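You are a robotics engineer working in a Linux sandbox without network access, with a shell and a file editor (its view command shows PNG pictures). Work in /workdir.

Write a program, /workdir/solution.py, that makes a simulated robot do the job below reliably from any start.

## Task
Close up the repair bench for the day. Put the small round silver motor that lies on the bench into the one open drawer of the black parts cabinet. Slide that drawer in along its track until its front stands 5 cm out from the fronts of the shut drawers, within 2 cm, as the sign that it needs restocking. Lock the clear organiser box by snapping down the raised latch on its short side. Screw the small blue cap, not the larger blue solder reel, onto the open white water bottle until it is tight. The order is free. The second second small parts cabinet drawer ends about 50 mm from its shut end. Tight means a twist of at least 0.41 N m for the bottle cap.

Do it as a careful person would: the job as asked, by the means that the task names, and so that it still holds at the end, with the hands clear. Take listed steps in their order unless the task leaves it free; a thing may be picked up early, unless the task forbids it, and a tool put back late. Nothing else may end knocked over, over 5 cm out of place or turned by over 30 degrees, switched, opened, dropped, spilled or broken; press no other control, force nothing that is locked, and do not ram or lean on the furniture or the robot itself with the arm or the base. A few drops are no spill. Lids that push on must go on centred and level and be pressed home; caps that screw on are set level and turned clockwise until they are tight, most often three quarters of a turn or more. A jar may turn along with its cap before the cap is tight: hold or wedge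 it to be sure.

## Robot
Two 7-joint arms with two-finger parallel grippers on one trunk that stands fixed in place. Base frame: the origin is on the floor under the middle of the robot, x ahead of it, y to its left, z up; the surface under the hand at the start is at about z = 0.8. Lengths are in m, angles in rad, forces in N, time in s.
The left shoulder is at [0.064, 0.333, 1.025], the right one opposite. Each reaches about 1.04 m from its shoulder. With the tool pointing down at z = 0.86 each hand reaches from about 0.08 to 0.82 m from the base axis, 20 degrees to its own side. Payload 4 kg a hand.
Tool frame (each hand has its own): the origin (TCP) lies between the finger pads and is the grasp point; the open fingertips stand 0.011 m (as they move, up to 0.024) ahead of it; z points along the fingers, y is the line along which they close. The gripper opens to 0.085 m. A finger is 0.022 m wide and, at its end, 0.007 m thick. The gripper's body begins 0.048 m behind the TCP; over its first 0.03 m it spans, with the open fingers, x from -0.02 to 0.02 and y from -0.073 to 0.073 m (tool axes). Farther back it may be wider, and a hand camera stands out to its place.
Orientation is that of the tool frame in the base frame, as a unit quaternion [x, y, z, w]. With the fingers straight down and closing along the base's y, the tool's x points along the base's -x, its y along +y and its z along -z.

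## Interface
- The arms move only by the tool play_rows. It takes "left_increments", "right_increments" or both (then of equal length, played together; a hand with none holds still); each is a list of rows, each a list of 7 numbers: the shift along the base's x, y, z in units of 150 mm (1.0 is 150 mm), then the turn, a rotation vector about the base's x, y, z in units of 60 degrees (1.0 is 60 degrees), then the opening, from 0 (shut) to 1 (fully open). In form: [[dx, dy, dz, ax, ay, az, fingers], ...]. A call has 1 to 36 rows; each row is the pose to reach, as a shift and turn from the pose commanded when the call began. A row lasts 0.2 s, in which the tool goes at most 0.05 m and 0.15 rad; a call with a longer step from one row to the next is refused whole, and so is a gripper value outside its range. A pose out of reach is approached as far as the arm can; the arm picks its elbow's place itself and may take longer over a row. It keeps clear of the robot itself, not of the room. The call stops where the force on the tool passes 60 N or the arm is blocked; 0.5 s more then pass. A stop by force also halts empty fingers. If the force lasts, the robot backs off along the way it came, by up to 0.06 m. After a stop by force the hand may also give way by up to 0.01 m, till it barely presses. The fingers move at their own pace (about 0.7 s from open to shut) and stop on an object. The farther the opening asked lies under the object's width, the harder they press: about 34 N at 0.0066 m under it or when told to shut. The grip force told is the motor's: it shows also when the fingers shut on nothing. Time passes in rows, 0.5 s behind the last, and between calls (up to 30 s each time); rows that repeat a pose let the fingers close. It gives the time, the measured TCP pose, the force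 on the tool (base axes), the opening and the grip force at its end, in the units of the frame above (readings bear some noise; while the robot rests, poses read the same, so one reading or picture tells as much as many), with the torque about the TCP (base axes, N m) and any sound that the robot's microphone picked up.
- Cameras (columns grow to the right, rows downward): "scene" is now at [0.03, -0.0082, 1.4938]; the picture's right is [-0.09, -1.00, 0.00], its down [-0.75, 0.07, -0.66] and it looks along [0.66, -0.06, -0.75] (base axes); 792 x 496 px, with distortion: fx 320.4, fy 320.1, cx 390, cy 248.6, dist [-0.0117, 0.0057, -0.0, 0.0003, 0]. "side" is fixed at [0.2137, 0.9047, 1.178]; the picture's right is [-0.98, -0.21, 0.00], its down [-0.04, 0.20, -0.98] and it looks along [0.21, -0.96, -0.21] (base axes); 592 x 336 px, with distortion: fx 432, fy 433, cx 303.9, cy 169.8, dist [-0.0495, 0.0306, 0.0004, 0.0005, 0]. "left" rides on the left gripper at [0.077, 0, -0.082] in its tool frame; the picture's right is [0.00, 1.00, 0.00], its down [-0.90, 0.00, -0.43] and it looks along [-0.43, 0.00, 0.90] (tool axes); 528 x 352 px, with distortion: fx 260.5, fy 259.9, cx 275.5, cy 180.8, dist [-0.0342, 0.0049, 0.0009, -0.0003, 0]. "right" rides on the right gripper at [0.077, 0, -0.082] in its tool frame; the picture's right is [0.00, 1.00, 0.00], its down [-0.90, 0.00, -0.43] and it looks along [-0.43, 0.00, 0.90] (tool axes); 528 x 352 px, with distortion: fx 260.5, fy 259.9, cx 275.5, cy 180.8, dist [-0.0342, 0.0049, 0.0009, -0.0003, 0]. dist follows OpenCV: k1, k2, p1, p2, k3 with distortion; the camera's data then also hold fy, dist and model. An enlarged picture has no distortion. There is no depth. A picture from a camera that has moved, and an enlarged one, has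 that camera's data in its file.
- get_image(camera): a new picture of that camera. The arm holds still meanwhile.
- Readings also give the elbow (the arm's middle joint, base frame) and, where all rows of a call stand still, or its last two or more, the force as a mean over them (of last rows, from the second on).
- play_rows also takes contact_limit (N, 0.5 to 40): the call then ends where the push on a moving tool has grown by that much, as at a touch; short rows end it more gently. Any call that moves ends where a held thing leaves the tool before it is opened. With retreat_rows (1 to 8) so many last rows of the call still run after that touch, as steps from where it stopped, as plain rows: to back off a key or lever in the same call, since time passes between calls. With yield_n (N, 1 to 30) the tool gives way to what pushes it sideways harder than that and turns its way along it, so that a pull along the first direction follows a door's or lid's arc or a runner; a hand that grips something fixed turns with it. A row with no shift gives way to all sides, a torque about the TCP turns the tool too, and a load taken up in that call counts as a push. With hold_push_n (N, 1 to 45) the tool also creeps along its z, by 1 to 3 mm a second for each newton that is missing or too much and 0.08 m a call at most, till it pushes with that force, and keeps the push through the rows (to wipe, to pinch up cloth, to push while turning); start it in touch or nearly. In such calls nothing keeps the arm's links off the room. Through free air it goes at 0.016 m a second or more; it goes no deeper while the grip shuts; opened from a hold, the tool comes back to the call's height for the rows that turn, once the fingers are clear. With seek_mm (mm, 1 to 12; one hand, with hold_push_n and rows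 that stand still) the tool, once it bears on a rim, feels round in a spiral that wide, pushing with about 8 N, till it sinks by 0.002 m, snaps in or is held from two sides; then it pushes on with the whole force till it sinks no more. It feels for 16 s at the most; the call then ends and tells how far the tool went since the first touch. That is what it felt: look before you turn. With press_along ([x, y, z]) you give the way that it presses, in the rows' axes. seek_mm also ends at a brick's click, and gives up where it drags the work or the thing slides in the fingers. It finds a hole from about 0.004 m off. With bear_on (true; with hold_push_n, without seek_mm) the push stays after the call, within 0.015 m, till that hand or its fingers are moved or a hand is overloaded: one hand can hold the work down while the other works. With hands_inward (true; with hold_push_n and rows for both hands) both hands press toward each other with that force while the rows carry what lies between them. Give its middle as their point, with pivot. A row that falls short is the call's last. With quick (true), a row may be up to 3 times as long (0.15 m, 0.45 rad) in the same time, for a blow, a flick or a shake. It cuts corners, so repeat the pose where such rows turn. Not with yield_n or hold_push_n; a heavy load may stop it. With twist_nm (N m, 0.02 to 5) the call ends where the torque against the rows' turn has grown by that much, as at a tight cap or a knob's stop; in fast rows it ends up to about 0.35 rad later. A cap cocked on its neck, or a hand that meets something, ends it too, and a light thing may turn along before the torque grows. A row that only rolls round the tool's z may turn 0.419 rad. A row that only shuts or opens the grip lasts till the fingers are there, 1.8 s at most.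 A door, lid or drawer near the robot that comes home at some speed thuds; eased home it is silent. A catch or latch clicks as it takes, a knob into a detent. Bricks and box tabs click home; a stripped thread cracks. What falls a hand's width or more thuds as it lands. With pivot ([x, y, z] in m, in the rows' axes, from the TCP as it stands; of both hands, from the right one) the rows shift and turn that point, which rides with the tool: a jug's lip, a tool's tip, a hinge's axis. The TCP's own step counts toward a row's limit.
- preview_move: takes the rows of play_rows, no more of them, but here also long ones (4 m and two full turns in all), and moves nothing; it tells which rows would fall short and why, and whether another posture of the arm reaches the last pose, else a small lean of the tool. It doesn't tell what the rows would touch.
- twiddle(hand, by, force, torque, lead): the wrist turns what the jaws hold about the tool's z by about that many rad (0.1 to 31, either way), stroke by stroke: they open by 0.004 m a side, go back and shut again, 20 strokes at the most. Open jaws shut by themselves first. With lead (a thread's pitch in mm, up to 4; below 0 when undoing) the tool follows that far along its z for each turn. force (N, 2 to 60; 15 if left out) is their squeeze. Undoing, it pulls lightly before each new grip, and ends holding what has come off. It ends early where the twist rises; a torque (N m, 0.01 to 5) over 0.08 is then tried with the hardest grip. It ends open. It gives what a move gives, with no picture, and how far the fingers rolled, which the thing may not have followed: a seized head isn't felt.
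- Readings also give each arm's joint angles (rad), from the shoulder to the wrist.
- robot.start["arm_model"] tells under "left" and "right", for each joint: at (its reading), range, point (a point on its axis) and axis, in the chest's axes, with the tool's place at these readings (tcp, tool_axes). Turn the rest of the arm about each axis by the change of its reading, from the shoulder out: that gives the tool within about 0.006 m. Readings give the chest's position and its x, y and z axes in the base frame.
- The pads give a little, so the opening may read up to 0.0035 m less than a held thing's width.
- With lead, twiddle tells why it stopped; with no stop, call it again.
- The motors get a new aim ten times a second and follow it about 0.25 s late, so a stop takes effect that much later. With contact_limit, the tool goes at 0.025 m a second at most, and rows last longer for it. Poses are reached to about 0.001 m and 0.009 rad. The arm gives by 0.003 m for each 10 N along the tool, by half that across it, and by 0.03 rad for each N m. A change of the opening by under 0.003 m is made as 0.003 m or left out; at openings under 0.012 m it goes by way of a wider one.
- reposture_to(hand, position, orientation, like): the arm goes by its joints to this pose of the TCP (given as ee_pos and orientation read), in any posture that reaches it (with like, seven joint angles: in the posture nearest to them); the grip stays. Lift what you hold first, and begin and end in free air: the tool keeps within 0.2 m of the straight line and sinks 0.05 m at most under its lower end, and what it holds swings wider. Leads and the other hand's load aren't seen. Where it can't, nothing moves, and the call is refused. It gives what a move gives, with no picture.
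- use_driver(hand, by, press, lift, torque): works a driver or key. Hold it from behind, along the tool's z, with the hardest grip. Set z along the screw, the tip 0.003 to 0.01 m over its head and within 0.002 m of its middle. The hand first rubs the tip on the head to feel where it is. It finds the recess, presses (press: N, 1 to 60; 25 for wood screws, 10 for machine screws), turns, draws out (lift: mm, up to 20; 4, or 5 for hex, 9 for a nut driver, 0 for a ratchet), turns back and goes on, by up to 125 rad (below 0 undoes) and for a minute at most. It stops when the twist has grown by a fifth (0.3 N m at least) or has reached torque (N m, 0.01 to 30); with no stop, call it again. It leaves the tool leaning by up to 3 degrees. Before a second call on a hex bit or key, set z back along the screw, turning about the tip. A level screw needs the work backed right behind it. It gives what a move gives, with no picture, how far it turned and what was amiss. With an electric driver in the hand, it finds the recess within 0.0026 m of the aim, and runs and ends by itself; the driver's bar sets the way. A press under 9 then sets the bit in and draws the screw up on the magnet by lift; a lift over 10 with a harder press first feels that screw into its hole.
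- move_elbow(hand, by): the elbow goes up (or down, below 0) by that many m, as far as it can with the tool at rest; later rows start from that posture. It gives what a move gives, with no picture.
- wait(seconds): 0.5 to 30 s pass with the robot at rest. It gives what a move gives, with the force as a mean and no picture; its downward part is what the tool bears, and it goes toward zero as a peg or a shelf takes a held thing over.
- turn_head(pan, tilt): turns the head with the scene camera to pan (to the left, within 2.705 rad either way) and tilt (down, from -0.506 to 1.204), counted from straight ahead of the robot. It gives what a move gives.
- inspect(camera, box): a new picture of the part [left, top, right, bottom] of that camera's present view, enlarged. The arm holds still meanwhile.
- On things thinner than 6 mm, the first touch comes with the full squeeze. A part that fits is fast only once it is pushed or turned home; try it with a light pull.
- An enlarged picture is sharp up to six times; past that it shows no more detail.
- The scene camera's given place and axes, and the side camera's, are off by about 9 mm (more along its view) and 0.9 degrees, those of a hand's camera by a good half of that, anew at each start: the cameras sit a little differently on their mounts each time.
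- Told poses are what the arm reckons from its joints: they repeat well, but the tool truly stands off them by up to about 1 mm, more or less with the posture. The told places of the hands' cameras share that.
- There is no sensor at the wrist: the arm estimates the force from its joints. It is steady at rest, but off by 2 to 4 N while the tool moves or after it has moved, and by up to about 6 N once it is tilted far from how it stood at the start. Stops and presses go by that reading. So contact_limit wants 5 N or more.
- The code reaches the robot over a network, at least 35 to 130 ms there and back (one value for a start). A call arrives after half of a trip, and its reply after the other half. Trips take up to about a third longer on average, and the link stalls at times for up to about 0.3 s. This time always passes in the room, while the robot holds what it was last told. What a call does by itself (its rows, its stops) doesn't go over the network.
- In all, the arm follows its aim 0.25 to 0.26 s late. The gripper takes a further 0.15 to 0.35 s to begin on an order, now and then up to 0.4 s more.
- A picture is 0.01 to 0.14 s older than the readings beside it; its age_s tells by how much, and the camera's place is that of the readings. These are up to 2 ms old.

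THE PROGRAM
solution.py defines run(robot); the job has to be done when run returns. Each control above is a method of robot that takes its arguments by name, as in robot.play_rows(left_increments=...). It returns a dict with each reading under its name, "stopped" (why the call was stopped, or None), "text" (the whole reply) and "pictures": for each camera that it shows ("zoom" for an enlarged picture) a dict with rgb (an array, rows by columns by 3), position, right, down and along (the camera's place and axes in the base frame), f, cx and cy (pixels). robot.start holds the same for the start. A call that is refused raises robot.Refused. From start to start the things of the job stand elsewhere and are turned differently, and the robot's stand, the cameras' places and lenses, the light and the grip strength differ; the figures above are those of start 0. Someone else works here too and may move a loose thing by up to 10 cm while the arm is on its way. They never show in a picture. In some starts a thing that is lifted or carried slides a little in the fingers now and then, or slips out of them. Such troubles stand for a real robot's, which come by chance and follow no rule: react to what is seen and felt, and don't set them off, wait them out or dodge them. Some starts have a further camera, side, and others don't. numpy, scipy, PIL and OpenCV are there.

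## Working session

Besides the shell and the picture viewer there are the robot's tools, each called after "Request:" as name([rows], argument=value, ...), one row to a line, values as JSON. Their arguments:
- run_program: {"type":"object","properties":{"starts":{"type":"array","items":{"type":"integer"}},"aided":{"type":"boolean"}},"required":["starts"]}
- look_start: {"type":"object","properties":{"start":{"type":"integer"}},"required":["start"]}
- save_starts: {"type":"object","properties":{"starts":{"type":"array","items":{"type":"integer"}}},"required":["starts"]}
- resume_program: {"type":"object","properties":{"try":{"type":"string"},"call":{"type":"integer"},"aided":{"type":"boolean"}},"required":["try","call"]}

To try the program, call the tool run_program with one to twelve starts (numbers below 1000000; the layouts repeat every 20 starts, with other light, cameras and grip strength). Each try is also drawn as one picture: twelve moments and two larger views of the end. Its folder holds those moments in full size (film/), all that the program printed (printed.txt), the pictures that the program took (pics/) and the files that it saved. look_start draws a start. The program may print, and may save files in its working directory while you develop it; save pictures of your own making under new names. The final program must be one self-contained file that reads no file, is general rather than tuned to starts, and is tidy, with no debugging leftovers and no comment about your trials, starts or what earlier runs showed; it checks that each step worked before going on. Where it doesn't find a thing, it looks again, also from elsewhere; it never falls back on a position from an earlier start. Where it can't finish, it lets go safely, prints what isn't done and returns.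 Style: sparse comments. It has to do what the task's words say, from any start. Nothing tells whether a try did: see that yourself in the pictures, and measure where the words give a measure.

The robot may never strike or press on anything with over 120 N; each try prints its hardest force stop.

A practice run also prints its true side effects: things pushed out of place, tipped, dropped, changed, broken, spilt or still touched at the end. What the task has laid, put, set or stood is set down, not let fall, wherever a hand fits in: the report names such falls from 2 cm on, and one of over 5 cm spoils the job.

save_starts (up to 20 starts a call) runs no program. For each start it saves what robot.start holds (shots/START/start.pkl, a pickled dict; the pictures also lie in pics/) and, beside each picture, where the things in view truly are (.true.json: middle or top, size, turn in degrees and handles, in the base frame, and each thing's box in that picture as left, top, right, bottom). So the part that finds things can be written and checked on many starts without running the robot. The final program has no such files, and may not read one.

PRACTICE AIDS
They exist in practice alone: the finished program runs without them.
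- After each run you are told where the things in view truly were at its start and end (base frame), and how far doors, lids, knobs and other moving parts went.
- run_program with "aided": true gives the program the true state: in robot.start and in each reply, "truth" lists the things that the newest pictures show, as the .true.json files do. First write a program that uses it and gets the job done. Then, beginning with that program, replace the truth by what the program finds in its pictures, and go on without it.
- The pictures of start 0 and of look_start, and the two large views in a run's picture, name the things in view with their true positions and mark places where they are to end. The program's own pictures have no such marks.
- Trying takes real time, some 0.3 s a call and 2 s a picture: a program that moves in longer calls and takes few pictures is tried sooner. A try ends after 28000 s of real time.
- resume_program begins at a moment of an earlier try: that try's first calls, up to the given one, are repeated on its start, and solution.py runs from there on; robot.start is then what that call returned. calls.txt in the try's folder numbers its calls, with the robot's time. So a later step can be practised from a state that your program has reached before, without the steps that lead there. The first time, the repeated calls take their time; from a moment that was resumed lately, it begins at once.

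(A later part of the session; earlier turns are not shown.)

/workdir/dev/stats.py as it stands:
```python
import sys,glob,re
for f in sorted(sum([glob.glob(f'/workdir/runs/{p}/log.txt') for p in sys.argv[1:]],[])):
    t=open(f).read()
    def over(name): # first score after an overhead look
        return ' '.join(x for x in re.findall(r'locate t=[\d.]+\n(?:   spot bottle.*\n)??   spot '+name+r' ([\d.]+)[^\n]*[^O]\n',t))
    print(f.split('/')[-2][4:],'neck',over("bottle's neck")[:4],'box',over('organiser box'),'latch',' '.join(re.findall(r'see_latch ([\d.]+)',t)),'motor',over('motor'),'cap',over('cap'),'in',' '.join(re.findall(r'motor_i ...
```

Request:
run_program(starts=[108,109,110,111,112,113,114,116,117,118,119,124], aided=true)

```text
start 108: the program ran to its end; ended at 612 s after 295 calls; force stops 0; side effects: none; picture: runs/035_start108/film.png
truly, at the start (base frame, m): rumble motor middle [0.285, -0.424, 0.81], turned -167.0 degrees; second second small parts cabinet drawer inside top [0.787, -0.332, 0.958], turned -90.0 degrees; second second small parts cabinet drawer middle [0.785, -0.332, 0.975], slid to 0.1248 (shut 0.0, open 0.125); organiser latch middle [0.597, 0.265, 0.845], turned to 80.0 degrees (shut 0.0, open 80.0); water bottle middle [0.349, 0.118, 0.914], turned -154.0 degrees; bottle cap middle [0.32, -0.09, 0.808], turned -90.0 degrees; circuit board middle [0.53, -0.14, 0.809], turned -90.0 degrees
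truly, at the end (base frame, m): rumble motor middle [0.867, -0.332, 0.972], turned -92.0 degrees; second second small parts cabinet drawer middle [0.859, -0.332, 0.975], slid to 0.0512 (shut 0.0, open 0.125); organiser latch middle [0.597, 0.276, 0.833], turned to -0.0 degrees (shut 0.0, open 80.0); water bottle middle [0.349, 0.118, 0.914], turned -155.0 degrees; spray bottle trigger middle [0.615, -0.488, 1.025], turned to -0.0 degrees (shut 0.0, open 20.0); spray bottle middle [0.615, -0.525, 0.935], turned -90.0 degrees; tested stamp middle [0.5, -0.435, 0.838], turned 0.0 degrees; repair ticket middle [0.5, -0.53, 0.8], turned -90.0 degrees; direction pad middle [0.527, 0.502, 0.806], turned -90.0 degrees; compartment divider middle [0.54, 0.457, 0.821], turned -90.0 degrees; flex film bag middle [0.559, 0.432, 0.841], its own corners [[0.534, 0.469, 0.842], [0.538, 0.392, 0.837], [0.577, 0.402, 0.842], [0.586, 0.466, 0.841]], 100% lying open; direction pad middle [0.544, 0.476, 0.806], turned -65.0 degrees; flex film bag middle [0.566, 0.423, 0.84], its own corners [[0.531, 0.474, 0.841], [0.534, 0.377, 0.835], [0.598, 0.374, 0.841], [0.602, 0.467, 0.837]], 100% lying open; organiser lid middle [0.587, 0.397, 0.849], turned to -0.0 degrees (shut 0.0, open 185.0); boot-shaped trigger middle [0.58, 0.383, 0.824], turned -90.0 degrees; compartment divider middle [0.54, 0.341, 0.821], turned -90.0 degrees
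truly, parts that move: second second small parts cabinet drawer slides from 0 (shut) to 125 (open) mm: 124.8 at the start, 51.2 to 124.8 on the way, 51.2 at the end; organiser latch turns from 0 (shut) to 80 (open) degrees: 80 at the start, -0 to 80 on the way, -0 at the end; spray bottle trigger turns from 0 (shut) to 20 (open) degrees: -0 at the start, -0 to -0 on the way, -0 at the end; organiser lid turns from 0 (shut) to 185 (open) degrees: -0 at the start, -0 to -0 on the way, -0 at the end; top left small parts cabinet drawer slides from 0 (shut) to 125 (open) mm: 0 at the start, 0 to 0 on the way, 0 at the end; top second small parts cabinet drawer slides from 0 (shut) to 125 (open) mm: 0 at the start, 0 to 0 on the way, 0 at the end; top third small parts cabinet drawer slides from 0 (shut) to 125 (open) mm: 0 at the start, 0 to 0 on the way, 0 at the end; second third small parts cabinet drawer slides from 0 (shut) to 125 (open) mm: 0 at the start, 0 to 0 on the way, 0 at the end
TROUBLE the right hand does not hold what it should ['store_motor:945', 'check_load:625']

start 109: the program ran to its end; ended at 679 s after 317 calls; force stops 0; side effects: none; picture: runs/035_start109/film.png
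truly, at the start (base frame, m): rumble motor middle [0.239, -0.392, 0.81], turned 90.0 degrees; second second small parts cabinet drawer inside top [0.737, -0.282, 0.958], turned -90.0 degrees; second second small parts cabinet drawer middle [0.735, -0.282, 0.975], slid to 0.1248 (shut 0.0, open 0.125); organiser latch middle [0.547, 0.315, 0.845], turned to 80.0 degrees (shut 0.0, open 80.0); water bottle middle [0.378, 0.007, 0.914], turned 110.0 degrees; spray bottle trigger middle [0.565, -0.438, 1.025], turned to -0.0 degrees (shut 0.0, open 20.0); bottle cap middle [0.27, -0.04, 0.808], turned -90.0 degrees; circuit board middle [0.48, -0.09, 0.809], turned -90.0 degrees; rear cover middle [0.48, -0.23, 0.808], turned -101.0 degrees; circuit board middle [0.48, 0.04, 0.809], turned -82.0 degrees
truly, at the end (base frame, m): rumble motor middle [0.794, -0.282, 0.968], turned 1.0 degrees; second second small parts cabinet drawer inside top [0.809, -0.282, 0.958], turned -90.0 degrees; second second small parts cabinet drawer middle [0.808, -0.282, 0.975], slid to 0.052 (shut 0.0, open 0.125); water bottle middle [0.373, 0.009, 0.914], turned 112.0 degrees; spray bottle trigger middle [0.565, -0.438, 1.025], turned to -0.0 degrees (shut 0.0, open 20.0); spray bottle middle [0.565, -0.475, 0.935], turned -90.0 degrees; flex film bag middle [0.509, 0.482, 0.841], its own corners [[0.484, 0.519, 0.842], [0.488, 0.442, 0.837], [0.527, 0.452, 0.842], [0.536, 0.516, 0.841]], 100% lying open; flex film bag middle [0.516, 0.473, 0.84], its own corners [[0.481, 0.524, 0.841], [0.484, 0.427, 0.835], [0.548, 0.424, 0.841], [0.552, 0.517, 0.837]], 100% lying open; direction pad middle [0.477, 0.552, 0.806], turned -90.0 degrees; direction pad middle [0.494, 0.526, 0.806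], turned -65.0 degrees; organiser lid middle [0.537, 0.447, 0.849], turned to -0.0 degrees (shut 0.0, open 185.0); repair ticket middle [0.45, -0.48, 0.8], turned -90.0 degrees; tested stamp middle [0.45, -0.385, 0.838], turned 0.0 degrees; compartment divider middle [0.49, 0.391, 0.821], turned -90.0 degrees; glossy ribbed trigger middle [0.53, 0.407, 0.834], turned -90.0 degrees; parts organiser middle [0.537, 0.452, 0.821], turned -90.0 degrees
truly, parts that move: second second small parts cabinet drawer slides from 0 (shut) to 125 (open) mm: 124.8 at the start, 52 to 124.8 on the way, 52 at the end; organiser latch turns from 0 (shut) to 80 (open) degrees: 80 at the start, -0 to 80 on the way, -0 at the end; spray bottle trigger turns from 0 (shut) to 20 (open) degrees: -0 at the start, -0 to -0 on the way, -0 at the end; organiser lid turns from 0 (shut) to 185 (open) degrees: -0 at the start, -0 to -0 on the way, -0 at the end; top second small parts cabinet drawer slides from 0 (shut) to 125 (open) mm: 0 at the start, 0 to 0 on the way, 0 at the end; top left small parts cabinet drawer slides from 0 (shut) to 125 (open) mm: 0 at the start, 0 to 0 on the way, 0 at the end; top third small parts cabinet drawer slides from 0 (shut) to 125 (open) mm: 0 at the start, 0 to 0 on the way, 0 at the end; second third small parts cabinet drawer slides from 0 (shut) to 125 (open) mm: 0 at the start, 0 to 0 on the way, 0 at the end
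TROUBLE the right hand does not hold what it should ['store_motor:943', 'pick_motor:917', 'take:613', 'check_load:625']

start 110: the program ran to its end; ended at 571 s after 279 calls; force stops 0; side effects: none; picture: runs/035_start110/film.png
truly, at the start (base frame, m): rumble motor middle [0.331, -0.014, 0.81], turned -40.0 degrees; second second small parts cabinet drawer inside top [0.787, -0.331, 0.958], turned -90.0 degrees; second second small parts cabinet drawer middle [0.785, -0.331, 0.975], slid to 0.1248 (shut 0.0, open 0.125); organiser latch middle [0.597, 0.265, 0.845], turned to 80.0 degrees (shut 0.0, open 80.0); water bottle middle [0.36, 0.169, 0.914], turned -122.0 degrees; bottle cap middle [0.32, -0.09, 0.808], turned -90.0 degrees; circuit board middle [0.53, -0.14, 0.809], turned -90.0 degrees
truly, at the end (base frame, m): rumble motor middle [0.863, -0.337, 0.968], turned 1.0 degrees; second second small parts cabinet drawer middle [0.86, -0.331, 0.975], slid to 0.0502 (shut 0.0, open 0.125); organiser latch middle [0.597, 0.277, 0.833], turned to -0.0 degrees (shut 0.0, open 80.0); water bottle middle [0.361, 0.169, 0.914], turned -126.0 degrees; spray bottle trigger middle [0.615, -0.488, 1.025], turned to -0.0 degrees (shut 0.0, open 20.0); spray bottle middle [0.615, -0.525, 0.935], turned -90.0 degrees; tested stamp middle [0.5, -0.435, 0.838], turned 0.0 degrees; repair ticket middle [0.5, -0.53, 0.8], turned -90.0 degrees; direction pad middle [0.527, 0.502, 0.806], turned -90.0 degrees; flex film bag middle [0.559, 0.432, 0.841], its own corners [[0.534, 0.47, 0.842], [0.538, 0.392, 0.837], [0.577, 0.402, 0.842], [0.586, 0.466, 0.841]], 100% lying open; direction pad middle [0.544, 0.476, 0.806], turned -65.0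 degrees; flex film bag middle [0.566, 0.423, 0.84], its own corners [[0.531, 0.474, 0.841], [0.534, 0.377, 0.835], [0.598, 0.374, 0.841], [0.602, 0.467, 0.837]], 100% lying open; organiser lid middle [0.587, 0.397, 0.849], turned to -0.0 degrees (shut 0.0, open 185.0); bottle cap middle [0.361, 0.169, 1.023], turned 117.0 degrees; boot-shaped trigger middle [0.58, 0.383, 0.824], turned -90.0 degrees; compartment divider middle [0.539, 0.342, 0.821], turned -90.0 degrees
truly, parts that move: second second small parts cabinet drawer slides from 0 (shut) to 125 (open) mm: 124.8 at the start, 50.2 to 124.8 on the way, 50.2 at the end; organiser latch turns from 0 (shut) to 80 (open) degrees: 80 at the start, -0 to 80 on the way, -0 at the end; spray bottle trigger turns from 0 (shut) to 20 (open) degrees: -0 at the start, -0 to -0 on the way, -0 at the end; organiser lid turns from 0 (shut) to 185 (open) degrees: -0 at the start, -0 to -0 on the way, -0 at the end; top left small parts cabinet drawer slides from 0 (shut) to 125 (open) mm: 0 at the start, 0 to 0 on the way, 0 at the end; top second small parts cabinet drawer slides from 0 (shut) to 125 (open) mm: 0 at the start, 0 to 0 on the way, 0 at the end; top third small parts cabinet drawer slides from 0 (shut) to 125 (open) mm: 0 at the start, 0 to 0 on the way, 0 at the end; second third small parts cabinet drawer slides from 0 (shut) to 125 (open) mm: 0 at the start, 0 to 0 on the way, 0 at the end

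start 111: the program ran to its end; ended at 662 s after 308 calls; force stops 0; side effects: none; picture: runs/035_start111/film.png
truly, at the start (base frame, m): rumble motor middle [0.471, -0.286, 0.81], turned -62.0 degrees; second second small parts cabinet drawer inside top [0.837, -0.332, 0.958], turned -90.0 degrees; second second small parts cabinet drawer middle [0.835, -0.332, 0.975], slid to 0.1248 (shut 0.0, open 0.125); organiser latch middle [0.647, 0.265, 0.845], turned to 80.0 degrees (shut 0.0, open 80.0); water bottle middle [0.384, 0.163, 0.914], turned -161.0 degrees; bottle cap middle [0.37, -0.09, 0.808], turned -90.0 degrees
truly, at the end (base frame, m): rumble motor middle [0.911, -0.333, 0.968], turned 1.0 degrees; second second small parts cabinet drawer inside top [0.912, -0.332, 0.958], turned -90.0 degrees; second second small parts cabinet drawer middle [0.91, -0.332, 0.975], slid to 0.0498 (shut 0.0, open 0.125); organiser latch middle [0.647, 0.276, 0.833], turned to -0.0 degrees (shut 0.0, open 80.0); water bottle middle [0.386, 0.163, 0.914], turned -160.0 degrees; spray bottle trigger middle [0.665, -0.488, 1.025], turned to -0.0 degrees (shut 0.0, open 20.0); tested stamp middle [0.55, -0.435, 0.838], turned 0.0 degrees; repair ticket middle [0.55, -0.53, 0.8], turned -90.0 degrees; spray bottle middle [0.665, -0.525, 0.935], turned -90.0 degrees; direction pad middle [0.577, 0.502, 0.806], turned -90.0 degrees; compartment divider middle [0.59, 0.457, 0.821], turned -90.0 degrees; flex film bag middle [0.609, 0.432, 0.841], its own corners [[0.584, 0.469, 0.842], [0.588, 0.392, 0.837], [0.627, 0.402, 0.842], [0.636, 0.466, 0.841]], 100% lying open; direction pad middle [0.594, 0.476, 0.806], turned -65.0 degrees;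 flex film bag middle [0.616, 0.423, 0.84], its own corners [[0.581, 0.474, 0.841], [0.584, 0.377, 0.835], [0.648, 0.374, 0.841], [0.652, 0.467, 0.837]], 100% lying open; bottle cap middle [0.386, 0.163, 1.024], turned 123.0 degrees; organiser lid middle [0.637, 0.397, 0.849], turned to -0.0 degrees (shut 0.0, open 185.0)
truly, parts that move: second second small parts cabinet drawer slides from 0 (shut) to 125 (open) mm: 124.8 at the start, 49.8 to 124.8 on the way, 49.8 at the end; organiser latch turns from 0 (shut) to 80 (open) degrees: 80 at the start, -0 to 80 on the way, -0 at the end; spray bottle trigger turns from 0 (shut) to 20 (open) degrees: -0 at the start, -0 to -0 on the way, -0 at the end; organiser lid turns from 0 (shut) to 185 (open) degrees: -0 at the start, -0 to -0 on the way, -0 at the end; top left small parts cabinet drawer slides from 0 (shut) to 125 (open) mm: 0 at the start, 0 to 0 on the way, 0 at the end; top second small parts cabinet drawer slides from 0 (shut) to 125 (open) mm: 0 at the start, 0 to 0 on the way, 0 at the end; top third small parts cabinet drawer slides from 0 (shut) to 125 (open) mm: 0 at the start, 0 to 0 on the way, 0 at the end; second third small parts cabinet drawer slides from 0 (shut) to 125 (open) mm: 0 at the start, 0 to 0 on the way, 0 at the end
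TROUBLE the right hand does not hold what it should ['store_motor:943', 'pick_motor:917', 'take:613', 'check_load:625']

start 112: the program ran to its end; ended at 598 s after 279 calls; force stops 0; side effects: none; picture: runs/035_start112/film.png
truly, at the start (base frame, m): rumble motor middle [0.26, -0.242, 0.81], turned -90.0 degrees; second second small parts cabinet drawer inside top [0.787, -0.282, 0.958], turned -90.0 degrees; second second small parts cabinet drawer middle [0.785, -0.282, 0.975], slid to 0.1248 (shut 0.0, open 0.125); organiser latch middle [0.597, 0.315, 0.845], turned to 80.0 degrees (shut 0.0, open 80.0); water bottle middle [0.392, 0.288, 0.914], turned 136.0 degrees; bottle cap middle [0.32, -0.04, 0.808], turned -90.0 degrees; spray bottle trigger middle [0.615, -0.438, 1.025], turned to -0.0 degrees (shut 0.0, open 20.0); circuit board middle [0.53, -0.09, 0.809], turned -90.0 degrees; rear cover middle [0.53, -0.23, 0.808], turned -101.0 degrees
truly, at the end (base frame, m): rumble motor middle [0.848, -0.281, 0.968], turned -3.0 degrees; second second small parts cabinet drawer middle [0.86, -0.282, 0.975], slid to 0.0503 (shut 0.0, open 0.125); organiser latch middle [0.597, 0.326, 0.833], turned to -0.0 degrees (shut 0.0, open 80.0); water bottle middle [0.391, 0.296, 0.914], turned 116.0 degrees; bottle cap middle [0.391, 0.296, 1.024], turned 125.0 degrees; spray bottle trigger middle [0.615, -0.438, 1.025], turned to -0.0 degrees (shut 0.0, open 20.0); spray bottle middle [0.615, -0.475, 0.935], turned -90.0 degrees; flex film bag middle [0.559, 0.482, 0.841], its own corners [[0.534, 0.519, 0.842], [0.538, 0.442, 0.837], [0.577, 0.452, 0.842], [0.586, 0.516, 0.841]], 100% lying open; compartment divider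 middle [0.54, 0.507, 0.821], turned -90.0 degrees; direction pad middle [0.527, 0.552, 0.806], turned -90.0 degrees; flex film bag middle [0.566, 0.473, 0.84], its own corners [[0.531, 0.524, 0.841], [0.534, 0.427, 0.835], [0.598, 0.424, 0.841], [0.602, 0.517, 0.837]], 100% lying open; repair ticket middle [0.5, -0.48, 0.8], turned -90.0 degrees; direction pad middle [0.544, 0.526, 0.806], turned -65.0 degrees; organiser lid middle [0.587, 0.447, 0.849], turned to -0.0 degrees (shut 0.0, open 185.0); tested stamp middle [0.5, -0.385, 0.838], turned 0.0 degrees; battery cover middle [0.584, 0.499, 0.805], turned -91.0 degrees
truly, parts that move: second second small parts cabinet drawer slides from 0 (shut) to 125 (open) mm: 124.8 at the start, 50.3 to 124.8 on the way, 50.3 at the end; organiser latch turns from 0 (shut) to 80 (open) degrees: 80 at the start, -0 to 80 on the way, -0 at the end; spray bottle trigger turns from 0 (shut) to 20 (open) degrees: -0 at the start, -0 to -0 on the way, -0 at the end; organiser lid turns from 0 (shut) to 185 (open) degrees: -0 at the start, -0 to -0 on the way, -0 at the end; top second small parts cabinet drawer slides from 0 (shut) to 125 (open) mm: 0 at the start, 0 to 0 on the way, 0 at the end; top left small parts cabinet drawer slides from 0 (shut) to 125 (open) mm: 0 at the start, 0 to 0 on the way, 0 at the end; top third small parts cabinet drawer slides from 0 (shut) to 125 (open) mm: 0 at the start, 0 to 0 on the way, 0 at the end; second third small parts cabinet drawer slides from 0 (shut) to 125 (open) mm: 0 at the start, 0 to 0 on the way, 0 at the end

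start 113: the program ran to its end; ended at 551 s after 281 calls; force stops 0; side effects: none; picture: runs/035_start113/film.png
truly, at the start (base frame, m): rumble motor middle [0.273, -0.317, 0.81], turned 180.0 degrees; second second small parts cabinet drawer inside top [0.837, -0.232, 0.958], turned -90.0 degrees; second second small parts cabinet drawer middle [0.835, -0.232, 0.975], slid to 0.1248 (shut 0.0, open 0.125); organiser latch middle [0.647, 0.365, 0.845], turned to 80.0 degrees (shut 0.0, open 80.0); water bottle middle [0.413, 0.264, 0.914], turned -166.0 degrees; bottle cap middle [0.37, 0.01, 0.808], turned -90.0 degrees
truly, at the end (base frame, m): rumble motor middle [0.924, -0.232, 0.972], turned 99.0 degrees; second second small parts cabinet drawer middle [0.909, -0.232, 0.975], slid to 0.0504 (shut 0.0, open 0.125); organiser latch middle [0.647, 0.376, 0.833], turned to -0.0 degrees (shut 0.0, open 80.0); water bottle middle [0.412, 0.264, 0.914], turned -167.0 degrees; bottle cap middle [0.412, 0.264, 1.024], turned 134.0 degrees; spray bottle trigger middle [0.665, -0.388, 1.025], turned to -0.0 degrees (shut 0.0, open 20.0); flex film bag middle [0.609, 0.532, 0.841], its own corners [[0.584, 0.569, 0.842], [0.588, 0.492, 0.837], [0.627, 0.502, 0.842], [0.636, 0.566, 0.841]], 100% lying open; compartment divider middle [0.59, 0.557, 0.821], turned -90.0 degrees; flex film bag middle [0.616, 0.523, 0.84], its own corners [[0.581, 0.574, 0.841], [0.584, 0.477, 0.835], [0.648, 0.474, 0.841], [0.652, 0.567, 0.837]], 100% lying open; direction pad middle [0.577, 0.602, 0.806], turned -90.0 degrees; direction pad middle [0.594, 0.576, 0.806], turned -65.0 degrees; organiser lid middle [0.637, 0.497, 0.849], turned to -0.0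 degrees (shut 0.0, open 185.0); compartment divider middle [0.59, 0.441, 0.821], turned -90.0 degrees; repair ticket middle [0.55, -0.43, 0.8], turned -90.0 degrees; spray bottle middle [0.665, -0.425, 0.935], turned -90.0 degrees; boot-shaped trigger middle [0.63, 0.483, 0.824], turned -90.0 degrees
truly, parts that move: second second small parts cabinet drawer slides from 0 (shut) to 125 (open) mm: 124.8 at the start, 50.4 to 124.8 on the way, 50.4 at the end; organiser latch turns from 0 (shut) to 80 (open) degrees: 80 at the start, -0 to 80 on the way, -0 at the end; spray bottle trigger turns from 0 (shut) to 20 (open) degrees: -0 at the start, -0 to -0 on the way, -0 at the end; organiser lid turns from 0 (shut) to 185 (open) degrees: -0 at the start, -0 to -0 on the way, -0 at the end; top second small parts cabinet drawer slides from 0 (shut) to 125 (open) mm: 0 at the start, 0 to 0 on the way, 0 at the end; top left small parts cabinet drawer slides from 0 (shut) to 125 (open) mm: 0 at the start, 0 to 0 on the way, 0 at the end; top third small parts cabinet drawer slides from 0 (shut) to 125 (open) mm: 0 at the start, 0 to 0 on the way, 0 at the end; second third small parts cabinet drawer slides from 0 (shut) to 125 (open) mm: 0 at the start, 0 to 0 on the way, 0 at the end

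start 114: the program ran to its end; ended at 631 s after 299 calls; force stops 0; side effects: none; picture: runs/035_start114/film.png
truly, at the start (base frame, m): rumble motor middle [0.363, -0.248, 0.81], turned 169.0 degrees; second second small parts cabinet drawer inside top [0.787, -0.282, 0.958], turned -90.0 degrees; second second small parts cabinet drawer middle [0.785, -0.282, 0.975], slid to 0.1248 (shut 0.0, open 0.125); organiser latch middle [0.597, 0.315, 0.845], turned to 80.0 degrees (shut 0.0, open 80.0); water bottle middle [0.299, 0.052, 0.914], turned 157.0 degrees; bottle cap middle [0.32, -0.04, 0.808], turned -90.0 degrees; spray bottle trigger middle [0.615, -0.438, 1.025], turned to -0.0 degrees (shut 0.0, open 20.0); circuit board middle [0.53, -0.09, 0.809], turned -90.0 degrees; circuit board middle [0.53, 0.04, 0.809], turned -82.0 degrees; rear cover middle [0.53, -0.23, 0.808], turned -101.0 degrees
truly, at the end (base frame, m): rumble motor middle [0.863, -0.288, 0.968], turned -33.0 degrees; second second small parts cabinet drawer middle [0.861, -0.282, 0.975], slid to 0.0491 (shut 0.0, open 0.125); organiser latch middle [0.597, 0.326, 0.833], turned to -0.0 degrees (shut 0.0, open 80.0); water bottle middle [0.298, 0.053, 0.914], turned 157.0 degrees; spray bottle trigger middle [0.615, -0.438, 1.025], turned to -0.0 degrees (shut 0.0, open 20.0); spray bottle middle [0.615, -0.475, 0.935], turned -90.0 degrees; flex film bag middle [0.559, 0.482, 0.841], its own corners [[0.534, 0.519, 0.842], [0.538, 0.442, 0.837], [0.577, 0.452, 0.842], [0.586, 0.516, 0.841]], 100% lying open; compartment divider middle [0.54, 0.507, 0.821], turned -90.0 degrees; direction pad middle [0.527, 0.552, 0.806], turned -90.0 degrees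; flex film bag middle [0.566, 0.473, 0.84], its own corners [[0.531, 0.524, 0.841], [0.534, 0.427, 0.835], [0.598, 0.424, 0.841], [0.602, 0.517, 0.837]], 100% lying open; repair ticket middle [0.5, -0.48, 0.8], turned -90.0 degrees; direction pad middle [0.544, 0.526, 0.806], turned -65.0 degrees; organiser lid middle [0.587, 0.447, 0.849], turned to -0.0 degrees (shut 0.0, open 185.0); tested stamp middle [0.5, -0.385, 0.838], turned 0.0 degrees; battery cover middle [0.584, 0.499, 0.805], turned -91.0 degrees; compartment divider middle [0.54, 0.391, 0.821], turned -90.0 degrees
truly, parts that move: second second small parts cabinet drawer slides from 0 (shut) to 125 (open) mm: 124.8 at the start, 49.1 to 124.8 on the way, 49.1 at the end; organiser latch turns from 0 (shut) to 80 (open) degrees: 80 at the start, -0 to 80 on the way, -0 at the end; spray bottle trigger turns from 0 (shut) to 20 (open) degrees: -0 at the start, -0 to -0 on the way, -0 at the end; organiser lid turns from 0 (shut) to 185 (open) degrees: -0 at the start, -0 to -0 on the way, -0 at the end; top second small parts cabinet drawer slides from 0 (shut) to 125 (open) mm: 0 at the start, 0 to 0 on the way, 0 at the end; top left small parts cabinet drawer slides from 0 (shut) to 125 (open) mm: 0 at the start, 0 to 0 on the way, 0 at the end; top third small parts cabinet drawer slides from 0 (shut) to 125 (open) mm: 0 at the start, 0 to 0 on the way, 0 at the end; second left small parts cabinet drawer slides from 0 (shut) to 125 (open) mm: 0 at the start, 0 to 0 on the way, 0 at the end

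start 116: the program ran to its end; ended at 583 s after 278 calls; force stops 0; side effects: none; picture: runs/035_start116/film.png
truly, at the start (base frame, m): rumble motor middle [0.373, -0.02, 0.81], turned 58.0 degrees; second second small parts cabinet drawer middle [0.785, -0.282, 0.975], slid to 0.1248 (shut 0.0, open 0.125); organiser latch middle [0.597, 0.315, 0.845], turned to 80.0 degrees (shut 0.0, open 80.0); water bottle middle [0.428, 0.095, 0.914], turned -166.0 degrees; bottle cap middle [0.32, -0.04, 0.808], turned -90.0 degrees; spray bottle trigger middle [0.615, -0.438, 1.025], turned to -0.0 degrees (shut 0.0, open 20.0); circuit board middle [0.53, -0.09, 0.809], turned -90.0 degrees; rear cover middle [0.53, -0.23, 0.808], turned -101.0 degrees
truly, at the end (base frame, m): rumble motor middle [0.874, -0.281, 0.968], turned 0.0 degrees; second second small parts cabinet drawer inside top [0.86, -0.282, 0.958], turned -90.0 degrees; second second small parts cabinet drawer middle [0.859, -0.282, 0.975], slid to 0.051 (shut 0.0, open 0.125); organiser latch middle [0.597, 0.326, 0.833], turned to -0.0 degrees (shut 0.0, open 80.0); water bottle middle [0.427, 0.095, 0.914], turned -166.0 degrees; spray bottle trigger middle [0.615, -0.438, 1.025], turned to -0.0 degrees (shut 0.0, open 20.0); spray bottle middle [0.615, -0.475, 0.935], turned -90.0 degrees; flex film bag middle [0.559, 0.482, 0.841], its own corners [[0.534, 0.519, 0.842], [0.538, 0.442, 0.837], [0.577, 0.452, 0.842], [0.586, 0.516, 0.841]], 100% lying open; compartment divider middle [0.54, 0.507, 0.821], turned -90.0 degrees; direction pad middle [0.527, 0.552, 0.806], turned -90.0 degrees; flex film bag middle [0.566, 0.473, 0.84], its own corners [[0.531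, 0.524, 0.841], [0.534, 0.427, 0.835], [0.598, 0.424, 0.841], [0.602, 0.517, 0.837]], 100% lying open; repair ticket middle [0.5, -0.48, 0.8], turned -90.0 degrees; direction pad middle [0.544, 0.526, 0.806], turned -65.0 degrees; tested stamp middle [0.5, -0.385, 0.838], turned 0.0 degrees; organiser lid middle [0.587, 0.447, 0.849], turned to -0.0 degrees (shut 0.0, open 185.0); compartment divider middle [0.54, 0.391, 0.821], turned -90.0 degrees
truly, parts that move: second second small parts cabinet drawer slides from 0 (shut) to 125 (open) mm: 124.8 at the start, 51 to 124.8 on the way, 51 at the end; organiser latch turns from 0 (shut) to 80 (open) degrees: 80 at the start, -0 to 80 on the way, -0 at the end; spray bottle trigger turns from 0 (shut) to 20 (open) degrees: -0 at the start, -0 to -0 on the way, -0 at the end; organiser lid turns from 0 (shut) to 185 (open) degrees: -0 at the start, -0 to -0 on the way, -0 at the end; top second small parts cabinet drawer slides from 0 (shut) to 125 (open) mm: 0 at the start, 0 to 0 on the way, 0 at the end; top left small parts cabinet drawer slides from 0 (shut) to 125 (open) mm: 0 at the start, 0 to 0 on the way, 0 at the end; top third small parts cabinet drawer slides from 0 (shut) to 125 (open) mm: 0 at the start, 0 to 0 on the way, 0 at the end; second left small parts cabinet drawer slides from 0 (shut) to 125 (open) mm: 0 at the start, 0 to 0 on the way, 0 at the end

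start 117: the program ran to its end; ended at 588 s after 277 calls; force stops 0; side effects: none; picture: runs/035_start117/film.png
truly, at the start (base frame, m): rumble motor middle [0.224, -0.063, 0.81], turned 157.0 degrees; second second small parts cabinet drawer inside top [0.737, -0.332, 0.958], turned -90.0 degrees; second second small parts cabinet drawer middle [0.735, -0.332, 0.975], slid to 0.1248 (shut 0.0, open 0.125); organiser latch middle [0.547, 0.265, 0.845], turned to 80.0 degrees (shut 0.0, open 80.0); water bottle middle [0.342, 0.012, 0.914], turned 156.0 degrees; bottle cap middle [0.27, -0.09, 0.808], turned -90.0 degrees
truly, at the end (base frame, m): rumble motor middle [0.808, -0.335, 0.968], turned 0.0 degrees; second second small parts cabinet drawer middle [0.809, -0.332, 0.975], slid to 0.0507 (shut 0.0, open 0.125); organiser latch middle [0.547, 0.276, 0.833], turned to -0.0 degrees (shut 0.0, open 80.0); water bottle middle [0.344, 0.012, 0.914], turned 152.0 degrees; spray bottle trigger middle [0.565, -0.488, 1.025], turned to -0.0 degrees (shut 0.0, open 20.0); spray bottle middle [0.565, -0.525, 0.935], turned -90.0 degrees; tested stamp middle [0.45, -0.435, 0.838], turned 0.0 degrees; repair ticket middle [0.45, -0.53, 0.8], turned -90.0 degrees; direction pad middle [0.477, 0.502, 0.806], turned -90.0 degrees; flex film bag middle [0.509, 0.432, 0.841], its own corners [[0.484, 0.469, 0.842], [0.488, 0.392, 0.837], [0.527, 0.402, 0.842], [0.536, 0.466, 0.841]], 100% lying open; flex film bag middle [0.516, 0.423, 0.84], its own corners [[0.481, 0.474, 0.841], [0.484, 0.377, 0.835], [0.548, 0.374, 0.841], [0.552, 0.467, 0.837]], 100% lying open; direction pad middle [0.494, 0.476, 0.806], turned -65.0 degrees;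 organiser lid middle [0.537, 0.397, 0.849], turned to -0.0 degrees (shut 0.0, open 185.0); parts organiser middle [0.537, 0.403, 0.821], turned -90.0 degrees; glossy ribbed trigger middle [0.53, 0.357, 0.834], turned -90.0 degrees; compartment divider middle [0.49, 0.341, 0.821], turned -90.0 degrees
truly, parts that move: second second small parts cabinet drawer slides from 0 (shut) to 125 (open) mm: 124.8 at the start, 50.7 to 124.8 on the way, 50.7 at the end; organiser latch turns from 0 (shut) to 80 (open) degrees: 80 at the start, -0 to 80 on the way, -0 at the end; spray bottle trigger turns from 0 (shut) to 20 (open) degrees: -0 at the start, -0 to -0 on the way, -0 at the end; organiser lid turns from 0 (shut) to 185 (open) degrees: -0 at the start, -0 to -0 on the way, -0 at the end; top left small parts cabinet drawer slides from 0 (shut) to 125 (open) mm: 0 at the start, 0 to 0 on the way, 0 at the end; top second small parts cabinet drawer slides from 0 (shut) to 125 (open) mm: 0 at the start, 0 to 0 on the way, 0 at the end; second left small parts cabinet drawer slides from 0 (shut) to 125 (open) mm: 0 at the start, 0 to 0 on the way, 0 at the end; top third small parts cabinet drawer slides from 0 (shut) to 125 (open) mm: 0 at the start, 0 to 0 on the way, 0 at the end

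start 118: the program ran to its end; ended at 574 s after 272 calls; force stops 0; side effects: none; picture: runs/035_start118/film.png
truly, at the start (base frame, m): rumble motor middle [0.249, -0.229, 0.81], turned 165.0 degrees; second second small parts cabinet drawer inside top [0.787, -0.282, 0.958], turned -90.0 degrees; second second small parts cabinet drawer middle [0.785, -0.282, 0.975], slid to 0.1248 (shut 0.0, open 0.125); organiser latch middle [0.597, 0.315, 0.845], turned to 80.0 degrees (shut 0.0, open 80.0); water bottle middle [0.249, 0.24, 0.914], turned 69.0 degrees; bottle cap middle [0.32, -0.04, 0.808], turned -90.0 degrees; spray bottle trigger middle [0.615, -0.438, 1.025], turned to -0.0 degrees (shut 0.0, open 20.0); circuit board middle [0.53, -0.09, 0.809], turned -90.0 degrees; rear cover middle [0.53, -0.23, 0.808], turned -101.0 degrees; circuit board middle [0.53, 0.04, 0.809], turned -82.0 degrees
truly, at the end (base frame, m): rumble motor middle [0.846, -0.282, 0.968], turned 1.0 degrees; second second small parts cabinet drawer middle [0.856, -0.282, 0.975], slid to 0.0537 (shut 0.0, open 0.125); organiser latch middle [0.597, 0.326, 0.833], turned to -0.0 degrees (shut 0.0, open 80.0); water bottle middle [0.249, 0.241, 0.914], turned 67.0 degrees; spray bottle trigger middle [0.615, -0.438, 1.025], turned to -0.0 degrees (shut 0.0, open 20.0); spray bottle middle [0.615, -0.475, 0.935], turned -90.0 degrees; flex film bag middle [0.559, 0.482, 0.841], its own corners [[0.534, 0.519, 0.842], [0.538, 0.442, 0.837], [0.577, 0.452, 0.842], [0.586, 0.516, 0.841]], 100% lying open; compartment divider middle [0.54, 0.507, 0.821], turned -90.0 degrees; bottle cap middle [0.249, 0.241, 1.024], turned 124.0 degrees; direction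 pad middle [0.527, 0.552, 0.806], turned -90.0 degrees; flex film bag middle [0.566, 0.473, 0.84], its own corners [[0.531, 0.524, 0.841], [0.534, 0.427, 0.835], [0.598, 0.424, 0.841], [0.602, 0.517, 0.837]], 100% lying open; repair ticket middle [0.5, -0.48, 0.8], turned -90.0 degrees; direction pad middle [0.544, 0.526, 0.806], turned -65.0 degrees; organiser lid middle [0.587, 0.447, 0.849], turned to -0.0 degrees (shut 0.0, open 185.0); tested stamp middle [0.5, -0.385, 0.838], turned 0.0 degrees; compartment divider middle [0.54, 0.391, 0.821], turned -90.0 degrees
truly, parts that move: second second small parts cabinet drawer slides from 0 (shut) to 125 (open) mm: 124.8 at the start, 53.7 to 124.8 on the way, 53.7 at the end; organiser latch turns from 0 (shut) to 80 (open) degrees: 80 at the start, -0 to 80 on the way, -0 at the end; spray bottle trigger turns from 0 (shut) to 20 (open) degrees: -0 at the start, -0 to -0 on the way, -0 at the end; organiser lid turns from 0 (shut) to 185 (open) degrees: -0 at the start, -0 to -0 on the way, -0 at the end; top second small parts cabinet drawer slides from 0 (shut) to 125 (open) mm: 0 at the start, 0 to 0 on the way, 0 at the end; top left small parts cabinet drawer slides from 0 (shut) to 125 (open) mm: 0 at the start, 0 to 0 on the way, 0 at the end; top third small parts cabinet drawer slides from 0 (shut) to 125 (open) mm: 0 at the start, 0 to 0 on the way, 0 at the end; second third small parts cabinet drawer slides from 0 (shut) to 125 (open) mm: 0 at the start, 0 to 0 on the way, 0 at the end

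start 119: the program ran to its end; ended at 685 s after 326 calls; force stops 0; side effects: none; picture: runs/035_start119/film.png
truly, at the start (base frame, m): rumble motor middle [0.404, -0.254, 0.81], turned 151.0 degrees; second second small parts cabinet drawer inside top [0.837, -0.282, 0.958], turned -90.0 degrees; second second small parts cabinet drawer middle [0.835, -0.282, 0.975], slid to 0.1248 (shut 0.0, open 0.125); organiser latch middle [0.647, 0.315, 0.845], turned to 80.0 degrees (shut 0.0, open 80.0); water bottle middle [0.309, 0.046, 0.914], turned -154.0 degrees; bottle cap middle [0.37, -0.04, 0.808], turned -90.0 degrees
truly, at the end (base frame, m): rumble motor middle [0.921, -0.281, 0.968], turned 0.0 degrees; second second small parts cabinet drawer middle [0.918, -0.282, 0.975], slid to 0.0423 (shut 0.0, open 0.125); organiser latch middle [0.647, 0.326, 0.833], turned to -0.0 degrees (shut 0.0, open 80.0); water bottle middle [0.311, 0.046, 0.914], turned -157.0 degrees; spray bottle trigger middle [0.665, -0.438, 1.025], turned to -0.0 degrees (shut 0.0, open 20.0); compartment divider middle [0.59, 0.507, 0.821], turned -90.0 degrees; direction pad middle [0.577, 0.552, 0.806], turned -90.0 degrees; flex film bag middle [0.609, 0.482, 0.841], its own corners [[0.584, 0.519, 0.842], [0.588, 0.442, 0.837], [0.627, 0.452, 0.842], [0.636, 0.516, 0.841]], 100% lying open; repair ticket middle [0.55, -0.48, 0.8], turned -90.0 degrees; spray bottle middle [0.665, -0.475, 0.935], turned -90.0 degrees; flex film bag middle [0.616, 0.473, 0.84], its own corners [[0.581, 0.524, 0.841], [0.584, 0.427, 0.835], [0.648, 0.424, 0.841], [0.652, 0.517, 0.837]], 100% lying open; direction pad middle [0.594, 0.526, 0.806], turned -65.0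 degrees; tested stamp middle [0.55, -0.385, 0.838], turned 0.0 degrees; organiser lid middle [0.637, 0.447, 0.849], turned to -0.0 degrees (shut 0.0, open 185.0); compartment divider middle [0.59, 0.391, 0.821], turned -90.0 degrees; boot-shaped trigger middle [0.63, 0.433, 0.824], turned -90.0 degrees
truly, parts that move: second second small parts cabinet drawer slides from 0 (shut) to 125 (open) mm: 124.8 at the start, 42.3 to 124.8 on the way, 42.3 at the end; organiser latch turns from 0 (shut) to 80 (open) degrees: 80 at the start, -0 to 80 on the way, -0 at the end; spray bottle trigger turns from 0 (shut) to 20 (open) degrees: -0 at the start, -0 to -0 on the way, -0 at the end; organiser lid turns from 0 (shut) to 185 (open) degrees: -0 at the start, -0 to -0 on the way, -0 at the end; top left small parts cabinet drawer slides from 0 (shut) to 125 (open) mm: 0 at the start, 0 to 0 on the way, 0 at the end; top second small parts cabinet drawer slides from 0 (shut) to 125 (open) mm: 0 at the start, 0 to 0 on the way, 0 at the end; top third small parts cabinet drawer slides from 0 (shut) to 125 (open) mm: 0 at the start, 0 to 0 on the way, 0 at the end; second third small parts cabinet drawer slides from 0 (shut) to 125 (open) mm: 0 at the start, 0 to 0 on the way, 0 at the end
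TROUBLE the right hand does not hold what it should ['store_motor:943', 'pick_motor:917', 'take:613', 'check_load:625']

start 124: the program ran to its end; ended at 597 s after 291 calls; force stops 0; side effects: none; picture: runs/035_start124/film.png
truly, at the start (base frame, m): rumble motor middle [0.39, -0.138, 0.81], turned 153.0 degrees; second second small parts cabinet drawer middle [0.785, -0.282, 0.975], slid to 0.1248 (shut 0.0, open 0.125); organiser latch middle [0.597, 0.315, 0.845], turned to 80.0 degrees (shut 0.0, open 80.0); water bottle middle [0.334, 0.083, 0.914], turned -71.0 degrees; bottle cap middle [0.32, -0.04, 0.808], turned -90.0 degrees; circuit board middle [0.53, -0.09, 0.809], turned -90.0 degrees
truly, at the end (base frame, m): rumble motor middle [0.857, -0.282, 0.968], turned 4.0 degrees; second second small parts cabinet drawer middle [0.859, -0.282, 0.975], slid to 0.0512 (shut 0.0, open 0.125); organiser latch middle [0.597, 0.326, 0.833], turned to -0.0 degrees (shut 0.0, open 80.0); water bottle middle [0.335, 0.083, 0.914], turned -72.0 degrees; spray bottle trigger middle [0.615, -0.438, 1.025], turned to -0.0 degrees (shut 0.0, open 20.0); spray bottle middle [0.615, -0.475, 0.935], turned -90.0 degrees; flex film bag middle [0.559, 0.482, 0.841], its own corners [[0.534, 0.519, 0.842], [0.538, 0.442, 0.837], [0.577, 0.452, 0.842], [0.586, 0.516, 0.841]], 100% lying open; compartment divider middle [0.54, 0.507, 0.821], turned -90.0 degrees; direction pad middle [0.527, 0.552, 0.806], turned -90.0 degrees; flex film bag middle [0.566, 0.473, 0.84], its own corners [[0.531, 0.524, 0.841], [0.534, 0.427, 0.835], [0.598, 0.424, 0.841], [0.602, 0.517, 0.837]], 100% lying open; repair ticket middle [0.5, -0.48,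 0.8], turned -90.0 degrees; direction pad middle [0.544, 0.526, 0.806], turned -65.0 degrees; organiser lid middle [0.587, 0.447, 0.849], turned to -0.0 degrees (shut 0.0, open 185.0); tested stamp middle [0.5, -0.385, 0.838], turned 0.0 degrees; compartment divider middle [0.54, 0.391, 0.821], turned -90.0 degrees; boot-shaped trigger middle [0.58, 0.433, 0.824], turned -90.0 degrees
truly, parts that move: second second small parts cabinet drawer slides from 0 (shut) to 125 (open) mm: 124.8 at the start, 51.2 to 124.8 on the way, 51.2 at the end; organiser latch turns from 0 (shut) to 80 (open) degrees: 80 at the start, -0 to 80 on the way, -0 at the end; spray bottle trigger turns from 0 (shut) to 20 (open) degrees: -0 at the start, -0 to -0 on the way, -0 at the end; organiser lid turns from 0 (shut) to 185 (open) degrees: -0 at the start, -0 to -0 on the way, -0 at the end; top second small parts cabinet drawer slides from 0 (shut) to 125 (open) mm: 0 at the start, 0 to 0 on the way, 0 at the end; top third small parts cabinet drawer slides from 0 (shut) to 125 (open) mm: 0 at the start, 0 to 0 on the way, 0 at the end; top left small parts cabinet drawer slides from 0 (shut) to 125 (open) mm: 0 at the start, 0 to 0 on the way, 0 at the end; second third small parts cabinet drawer slides from 0 (shut) to 125 (open) mm: 0 at the start, 0 to 0 on the way, 0 at the end
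```

```bash
cd /workdir; cd dev; timeout 100 python stats.py '035*'; cd ..; grep -c TROUBLE runs/035*/log.txt | grep -v ":0"; echo; sed -n '/STEP set_drawer/,/STEP cap/p' runs/035_start119/log.txt | grep -v -E "None|look" | sed -E 's/array|np.float64|Drawer//g' | cut -c1-200; echo; sed -n '/STEP cap/,$p' runs/035_start112/log.txt | grep -E "t=[0-9]+ (play|wait)|fit_c|turn_cap|in_hand" | cut -c1-190
```

```text
start108 neck 0.32 box 0.44 0.47 latch 0.26 0.90 0.90 0.26 0.53 0.25 0.58 motor 0.62 cap 1.00 in 0.00 0.93 tw 1.03 seek 0 T 1
start109 neck 0.43 box 0.41 0.43 latch 0.27 0.88 0.90 0.26 0.49 0.23 0.58 motor 0.71 0.63 cap 1.00 in 0.00 0.00 0.89 tw 0.77 seek 0 T 1
start110 neck 0.39 box 0.43 0.45 latch 0.26 0.89 0.86 0.26 0.52 0.25 0.58 motor 0.70 cap 1.00 in 0.00 0.76 tw 1.07 seek 0 T 0
start111 neck 0.41 box 0.36 0.39 latch 0.27 0.87 0.86 0.28 0.48 0.22 0.58 motor 0.72 0.74 cap 1.00 in 0.00 0.01 0.55 tw 0.64 seek 0 T 1
start112 neck 0.42 box 0.39 0.42 latch 0.25 0.87 0.86 0.25 0.50 0.23 0.58 motor 0.58 cap 1.00 in 0.00 0.90 tw 0.61 seek 1 T 0
start113 neck 0.42 box 0.34 0.36 latch 0.25 0.85 0.86 0.26 0.49 0.24 0.57 motor 0.49 cap 1.00 in 0.00 0.90 tw 0.58 seek 0 T 0
start114 neck 0.47 box 0.39 0.41 latch 0.25 0.89 0.86 0.25 0.52 0.24 0.58 motor 0.57 cap 1.00 1.00 in 0.00 0.67 tw 0.59 seek 0 T 0
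start116 neck 0.34 box 0.32 0.34 latch 0.23 0.89 0.88 0.23 0.53 0.23 0.58 motor 0.63 cap 1.00 in 0.00 0.71 tw 0.72 seek 1 T 0
start117 neck 0.40 box 0.45 0.46 latch 0.26 0.86 0.87 0.29 0.52 0.24 0.58 motor 0.56 cap 1.00 in 0.00 0.88 tw 0.69 seek 0 T 0
start118 neck 0.31 box 0.42 0.43 latch 0.28 0.83 0.85 0.29 0.52 0.25 0.58 motor 0.54 cap 1.00 in 0.00 0.62 tw 0.65 seek 0 T 0
start119 neck 0.52 box 0.37 0.34 latch 0.24 0.87 0.86 0.23 0.52 0.23 0.58 motor 0.65 0.65 cap 1.00 in 0.00 0.01 0.74 tw 0.67 seek 0 T 1
start124 neck 0.51 box 0.46 0.49 latch 0.26 0.89 0.90 0.26 0.50 0.24 0.58 motor 0.67 cap 1.00 in 0.00 0.71 tw 0.58 seek 0 T 0
runs/035_start108/log.txt:1
runs/035_start109/log.txt:1
runs/035_start111/log.txt:1
runs/035_start119/log.txt:1

STEP set_drawer t=439
   see_drawer (label=([ 0.7652, -0.281 ,  1.0016]), inward=([ 1.    , -0.0098,  0.    ]), out=(0.1284238782714122))
   t=481 play_ r {'contact_limit': 15} p=[ 0.7167 -0.2804  1.0175] w=0.0 F=[0.0, -1.6, 0.5] Tz=0.19 q7=-0.192  
   t=486 play_ r {'contact_limit': 25} p=[ 0.8217 -0.2818  1.0185] w=0.0 F=[-0.4, -0.1, 0.0] Tz=-0.16 q7=-0.14  
   see_drawer (label=([ 0.8494, -0.2816,  1.0013]), inward=([ 1.    ,  0.0087, -0.    ]), out=(0.04413056185437329))
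STEP cap_bottle t=522

   fit_circle [0.3912 0.2877 1.0121] guess [0.3908 0.2868 1.0121]
   fit_circle [0.3936 0.2887 1.0121] guess [0.3908 0.2868 1.0121]
   t=465 play_ l {'contact_limit': 15} p=[ 0.3213 -0.039   0.9065] w=0.0853 F=[-0.8, -1.1, 1.1] Tz=0.15 q7=-1.005  
   fit_circle [ 0.3197 -0.0398  0.8159] guess [ 0.3213 -0.0394  0.8159]
   t=471 play_ l {'contact_limit': 10} p=[ 0.3196 -0.0396  0.8268] w=0.0491 F=[-0.2, -1.0, 1.9] Tz=0.19 q7=-1.007  
   t=474 wait l {} p=[ 0.3196 -0.0395  0.8269] w=0.0336 F=[-0.4, -1.1, 1.9] Tz=0.22 q7=-1.007  
   look left cap_in_hand t=473.5
   cap_in_hand [ 0.6711 -0.2847 17.2618] moved [ 0.5729 -0.2847 -1.0838]
   fit_circle [0.3927 0.2879 1.0121] guess [0.3924 0.2882 1.0121]
   t=485 wait l {} p=[0.392  0.2882 1.1023] w=0.0336 F=[-0.6, -0.4, 0.1] Tz=0.09 q7=-2.571  
   look left cap_in_hand t=485.4
   cap_in_hand [-1.013   0.6569 17.6257] moved [-1.6841  0.9416  0.3639]
   t=491 play_ l {'contact_limit': 6} p=[0.3922 0.289  1.0546] w=0.0336 F=[-0.1, 0.2, 2.2] Tz=0.03 q7=-2.566  stopped in row 1 (left hand): the force on the tool changed by as much as was as
   t=509 play_ l {'hold_push_n': 8, 'seek_mm': 3} p=[0.3913 0.2906 1.0457] w=0.0336 F=[-1.5, -2.0, 9.4] Tz=0.06 q7=-2.569  
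   t=512 play_ l {'hold_push_n': 8} p=[0.3924 0.2921 1.0451] w=0.0336 F=[-1.5, -0.5, 8.7] Tz=0.19 q7=-1.363  
   t=515 play_ l {'hold_push_n': 8} p=[0.3934 0.2906 1.0444] w=0.0336 F=[-2.7, 0.6, 6.9] Tz=0.21 q7=-0.169  
   fit_circle [0.3902 0.2955 1.0326] guess [0.3904 0.2956 1.0326]
   t=547 play_ r {'contact_limit': 10} p=[0.3905 0.2942 0.9684] w=0.0853 F=[4.8, -2.2, 2.1] Tz=0.7 q7=-0.197  
   fit_circle [0.3909 0.2956 1.0326] guess [0.3902 0.2955 1.0326]
   t=558 play_ l {'contact_limit': 10} p=[0.3913 0.2953 1.042 ] w=0.0496 F=[-0.9, -1.1, 1.6] Tz=0.14 q7=-2.59  
   t=560 wait l {} p=[0.3912 0.295  1.0424] w=0.0332 F=[-1.6, -2.3, 1.6] Tz=0.11 q7=-2.59  
   t=566 play_ l {'twist_nm': 0.35, 'hold_push_n': 5} p=[0.3895 0.2951 1.0409] w=0.0332 F=[-5.1, -0.5, 7.6] Tz=0.22 q7=-0.415  
   t=567 play_ l {'twist_nm': 0.35, 'hold_push_n': 5} p=[0.3896 0.2954 1.0408] w=0.0332 F=[-3.1, -0.5, 0.7] Tz=-0.34 q7=-0.183  stopped in row 4 (left hand): the torque grew by the amount as
   t=568 wait l {} p=[0.3898 0.2954 1.0408] w=0.0332 F=[-2.9, -0.5, 0.5] Tz=-0.37 q7=-0.182  
   t=570 wait l {} p=[0.39   0.2953 1.0409] w=0.0332 F=[-1.3, -0.3, 0.4] Tz=0.41 q7=-0.147  
   t=572 wait l {} p=[0.3901 0.2955 1.0409] w=0.0332 F=[-1.6, -0.4, 0.2] Tz=0.6 q7=-0.096  
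   t=574 wait l {} p=[0.39   0.2957 1.0408] w=0.0332 F=[-1.7, -0.9, 0.1] Tz=0.74 q7=-0.038  
   t=575 wait l {} p=[0.39   0.2957 1.0408] w=0.0332 F=[-1.9, -0.7, 0.1] Tz=0.7 q7=-0.038  
   t=578 wait l {} p=[0.39   0.2958 1.0408] w=0.0491 F=[-1.4, -0.8, 0.1] Tz=0.09 q7=-0.021  
   turn_cap twist 0.61
```

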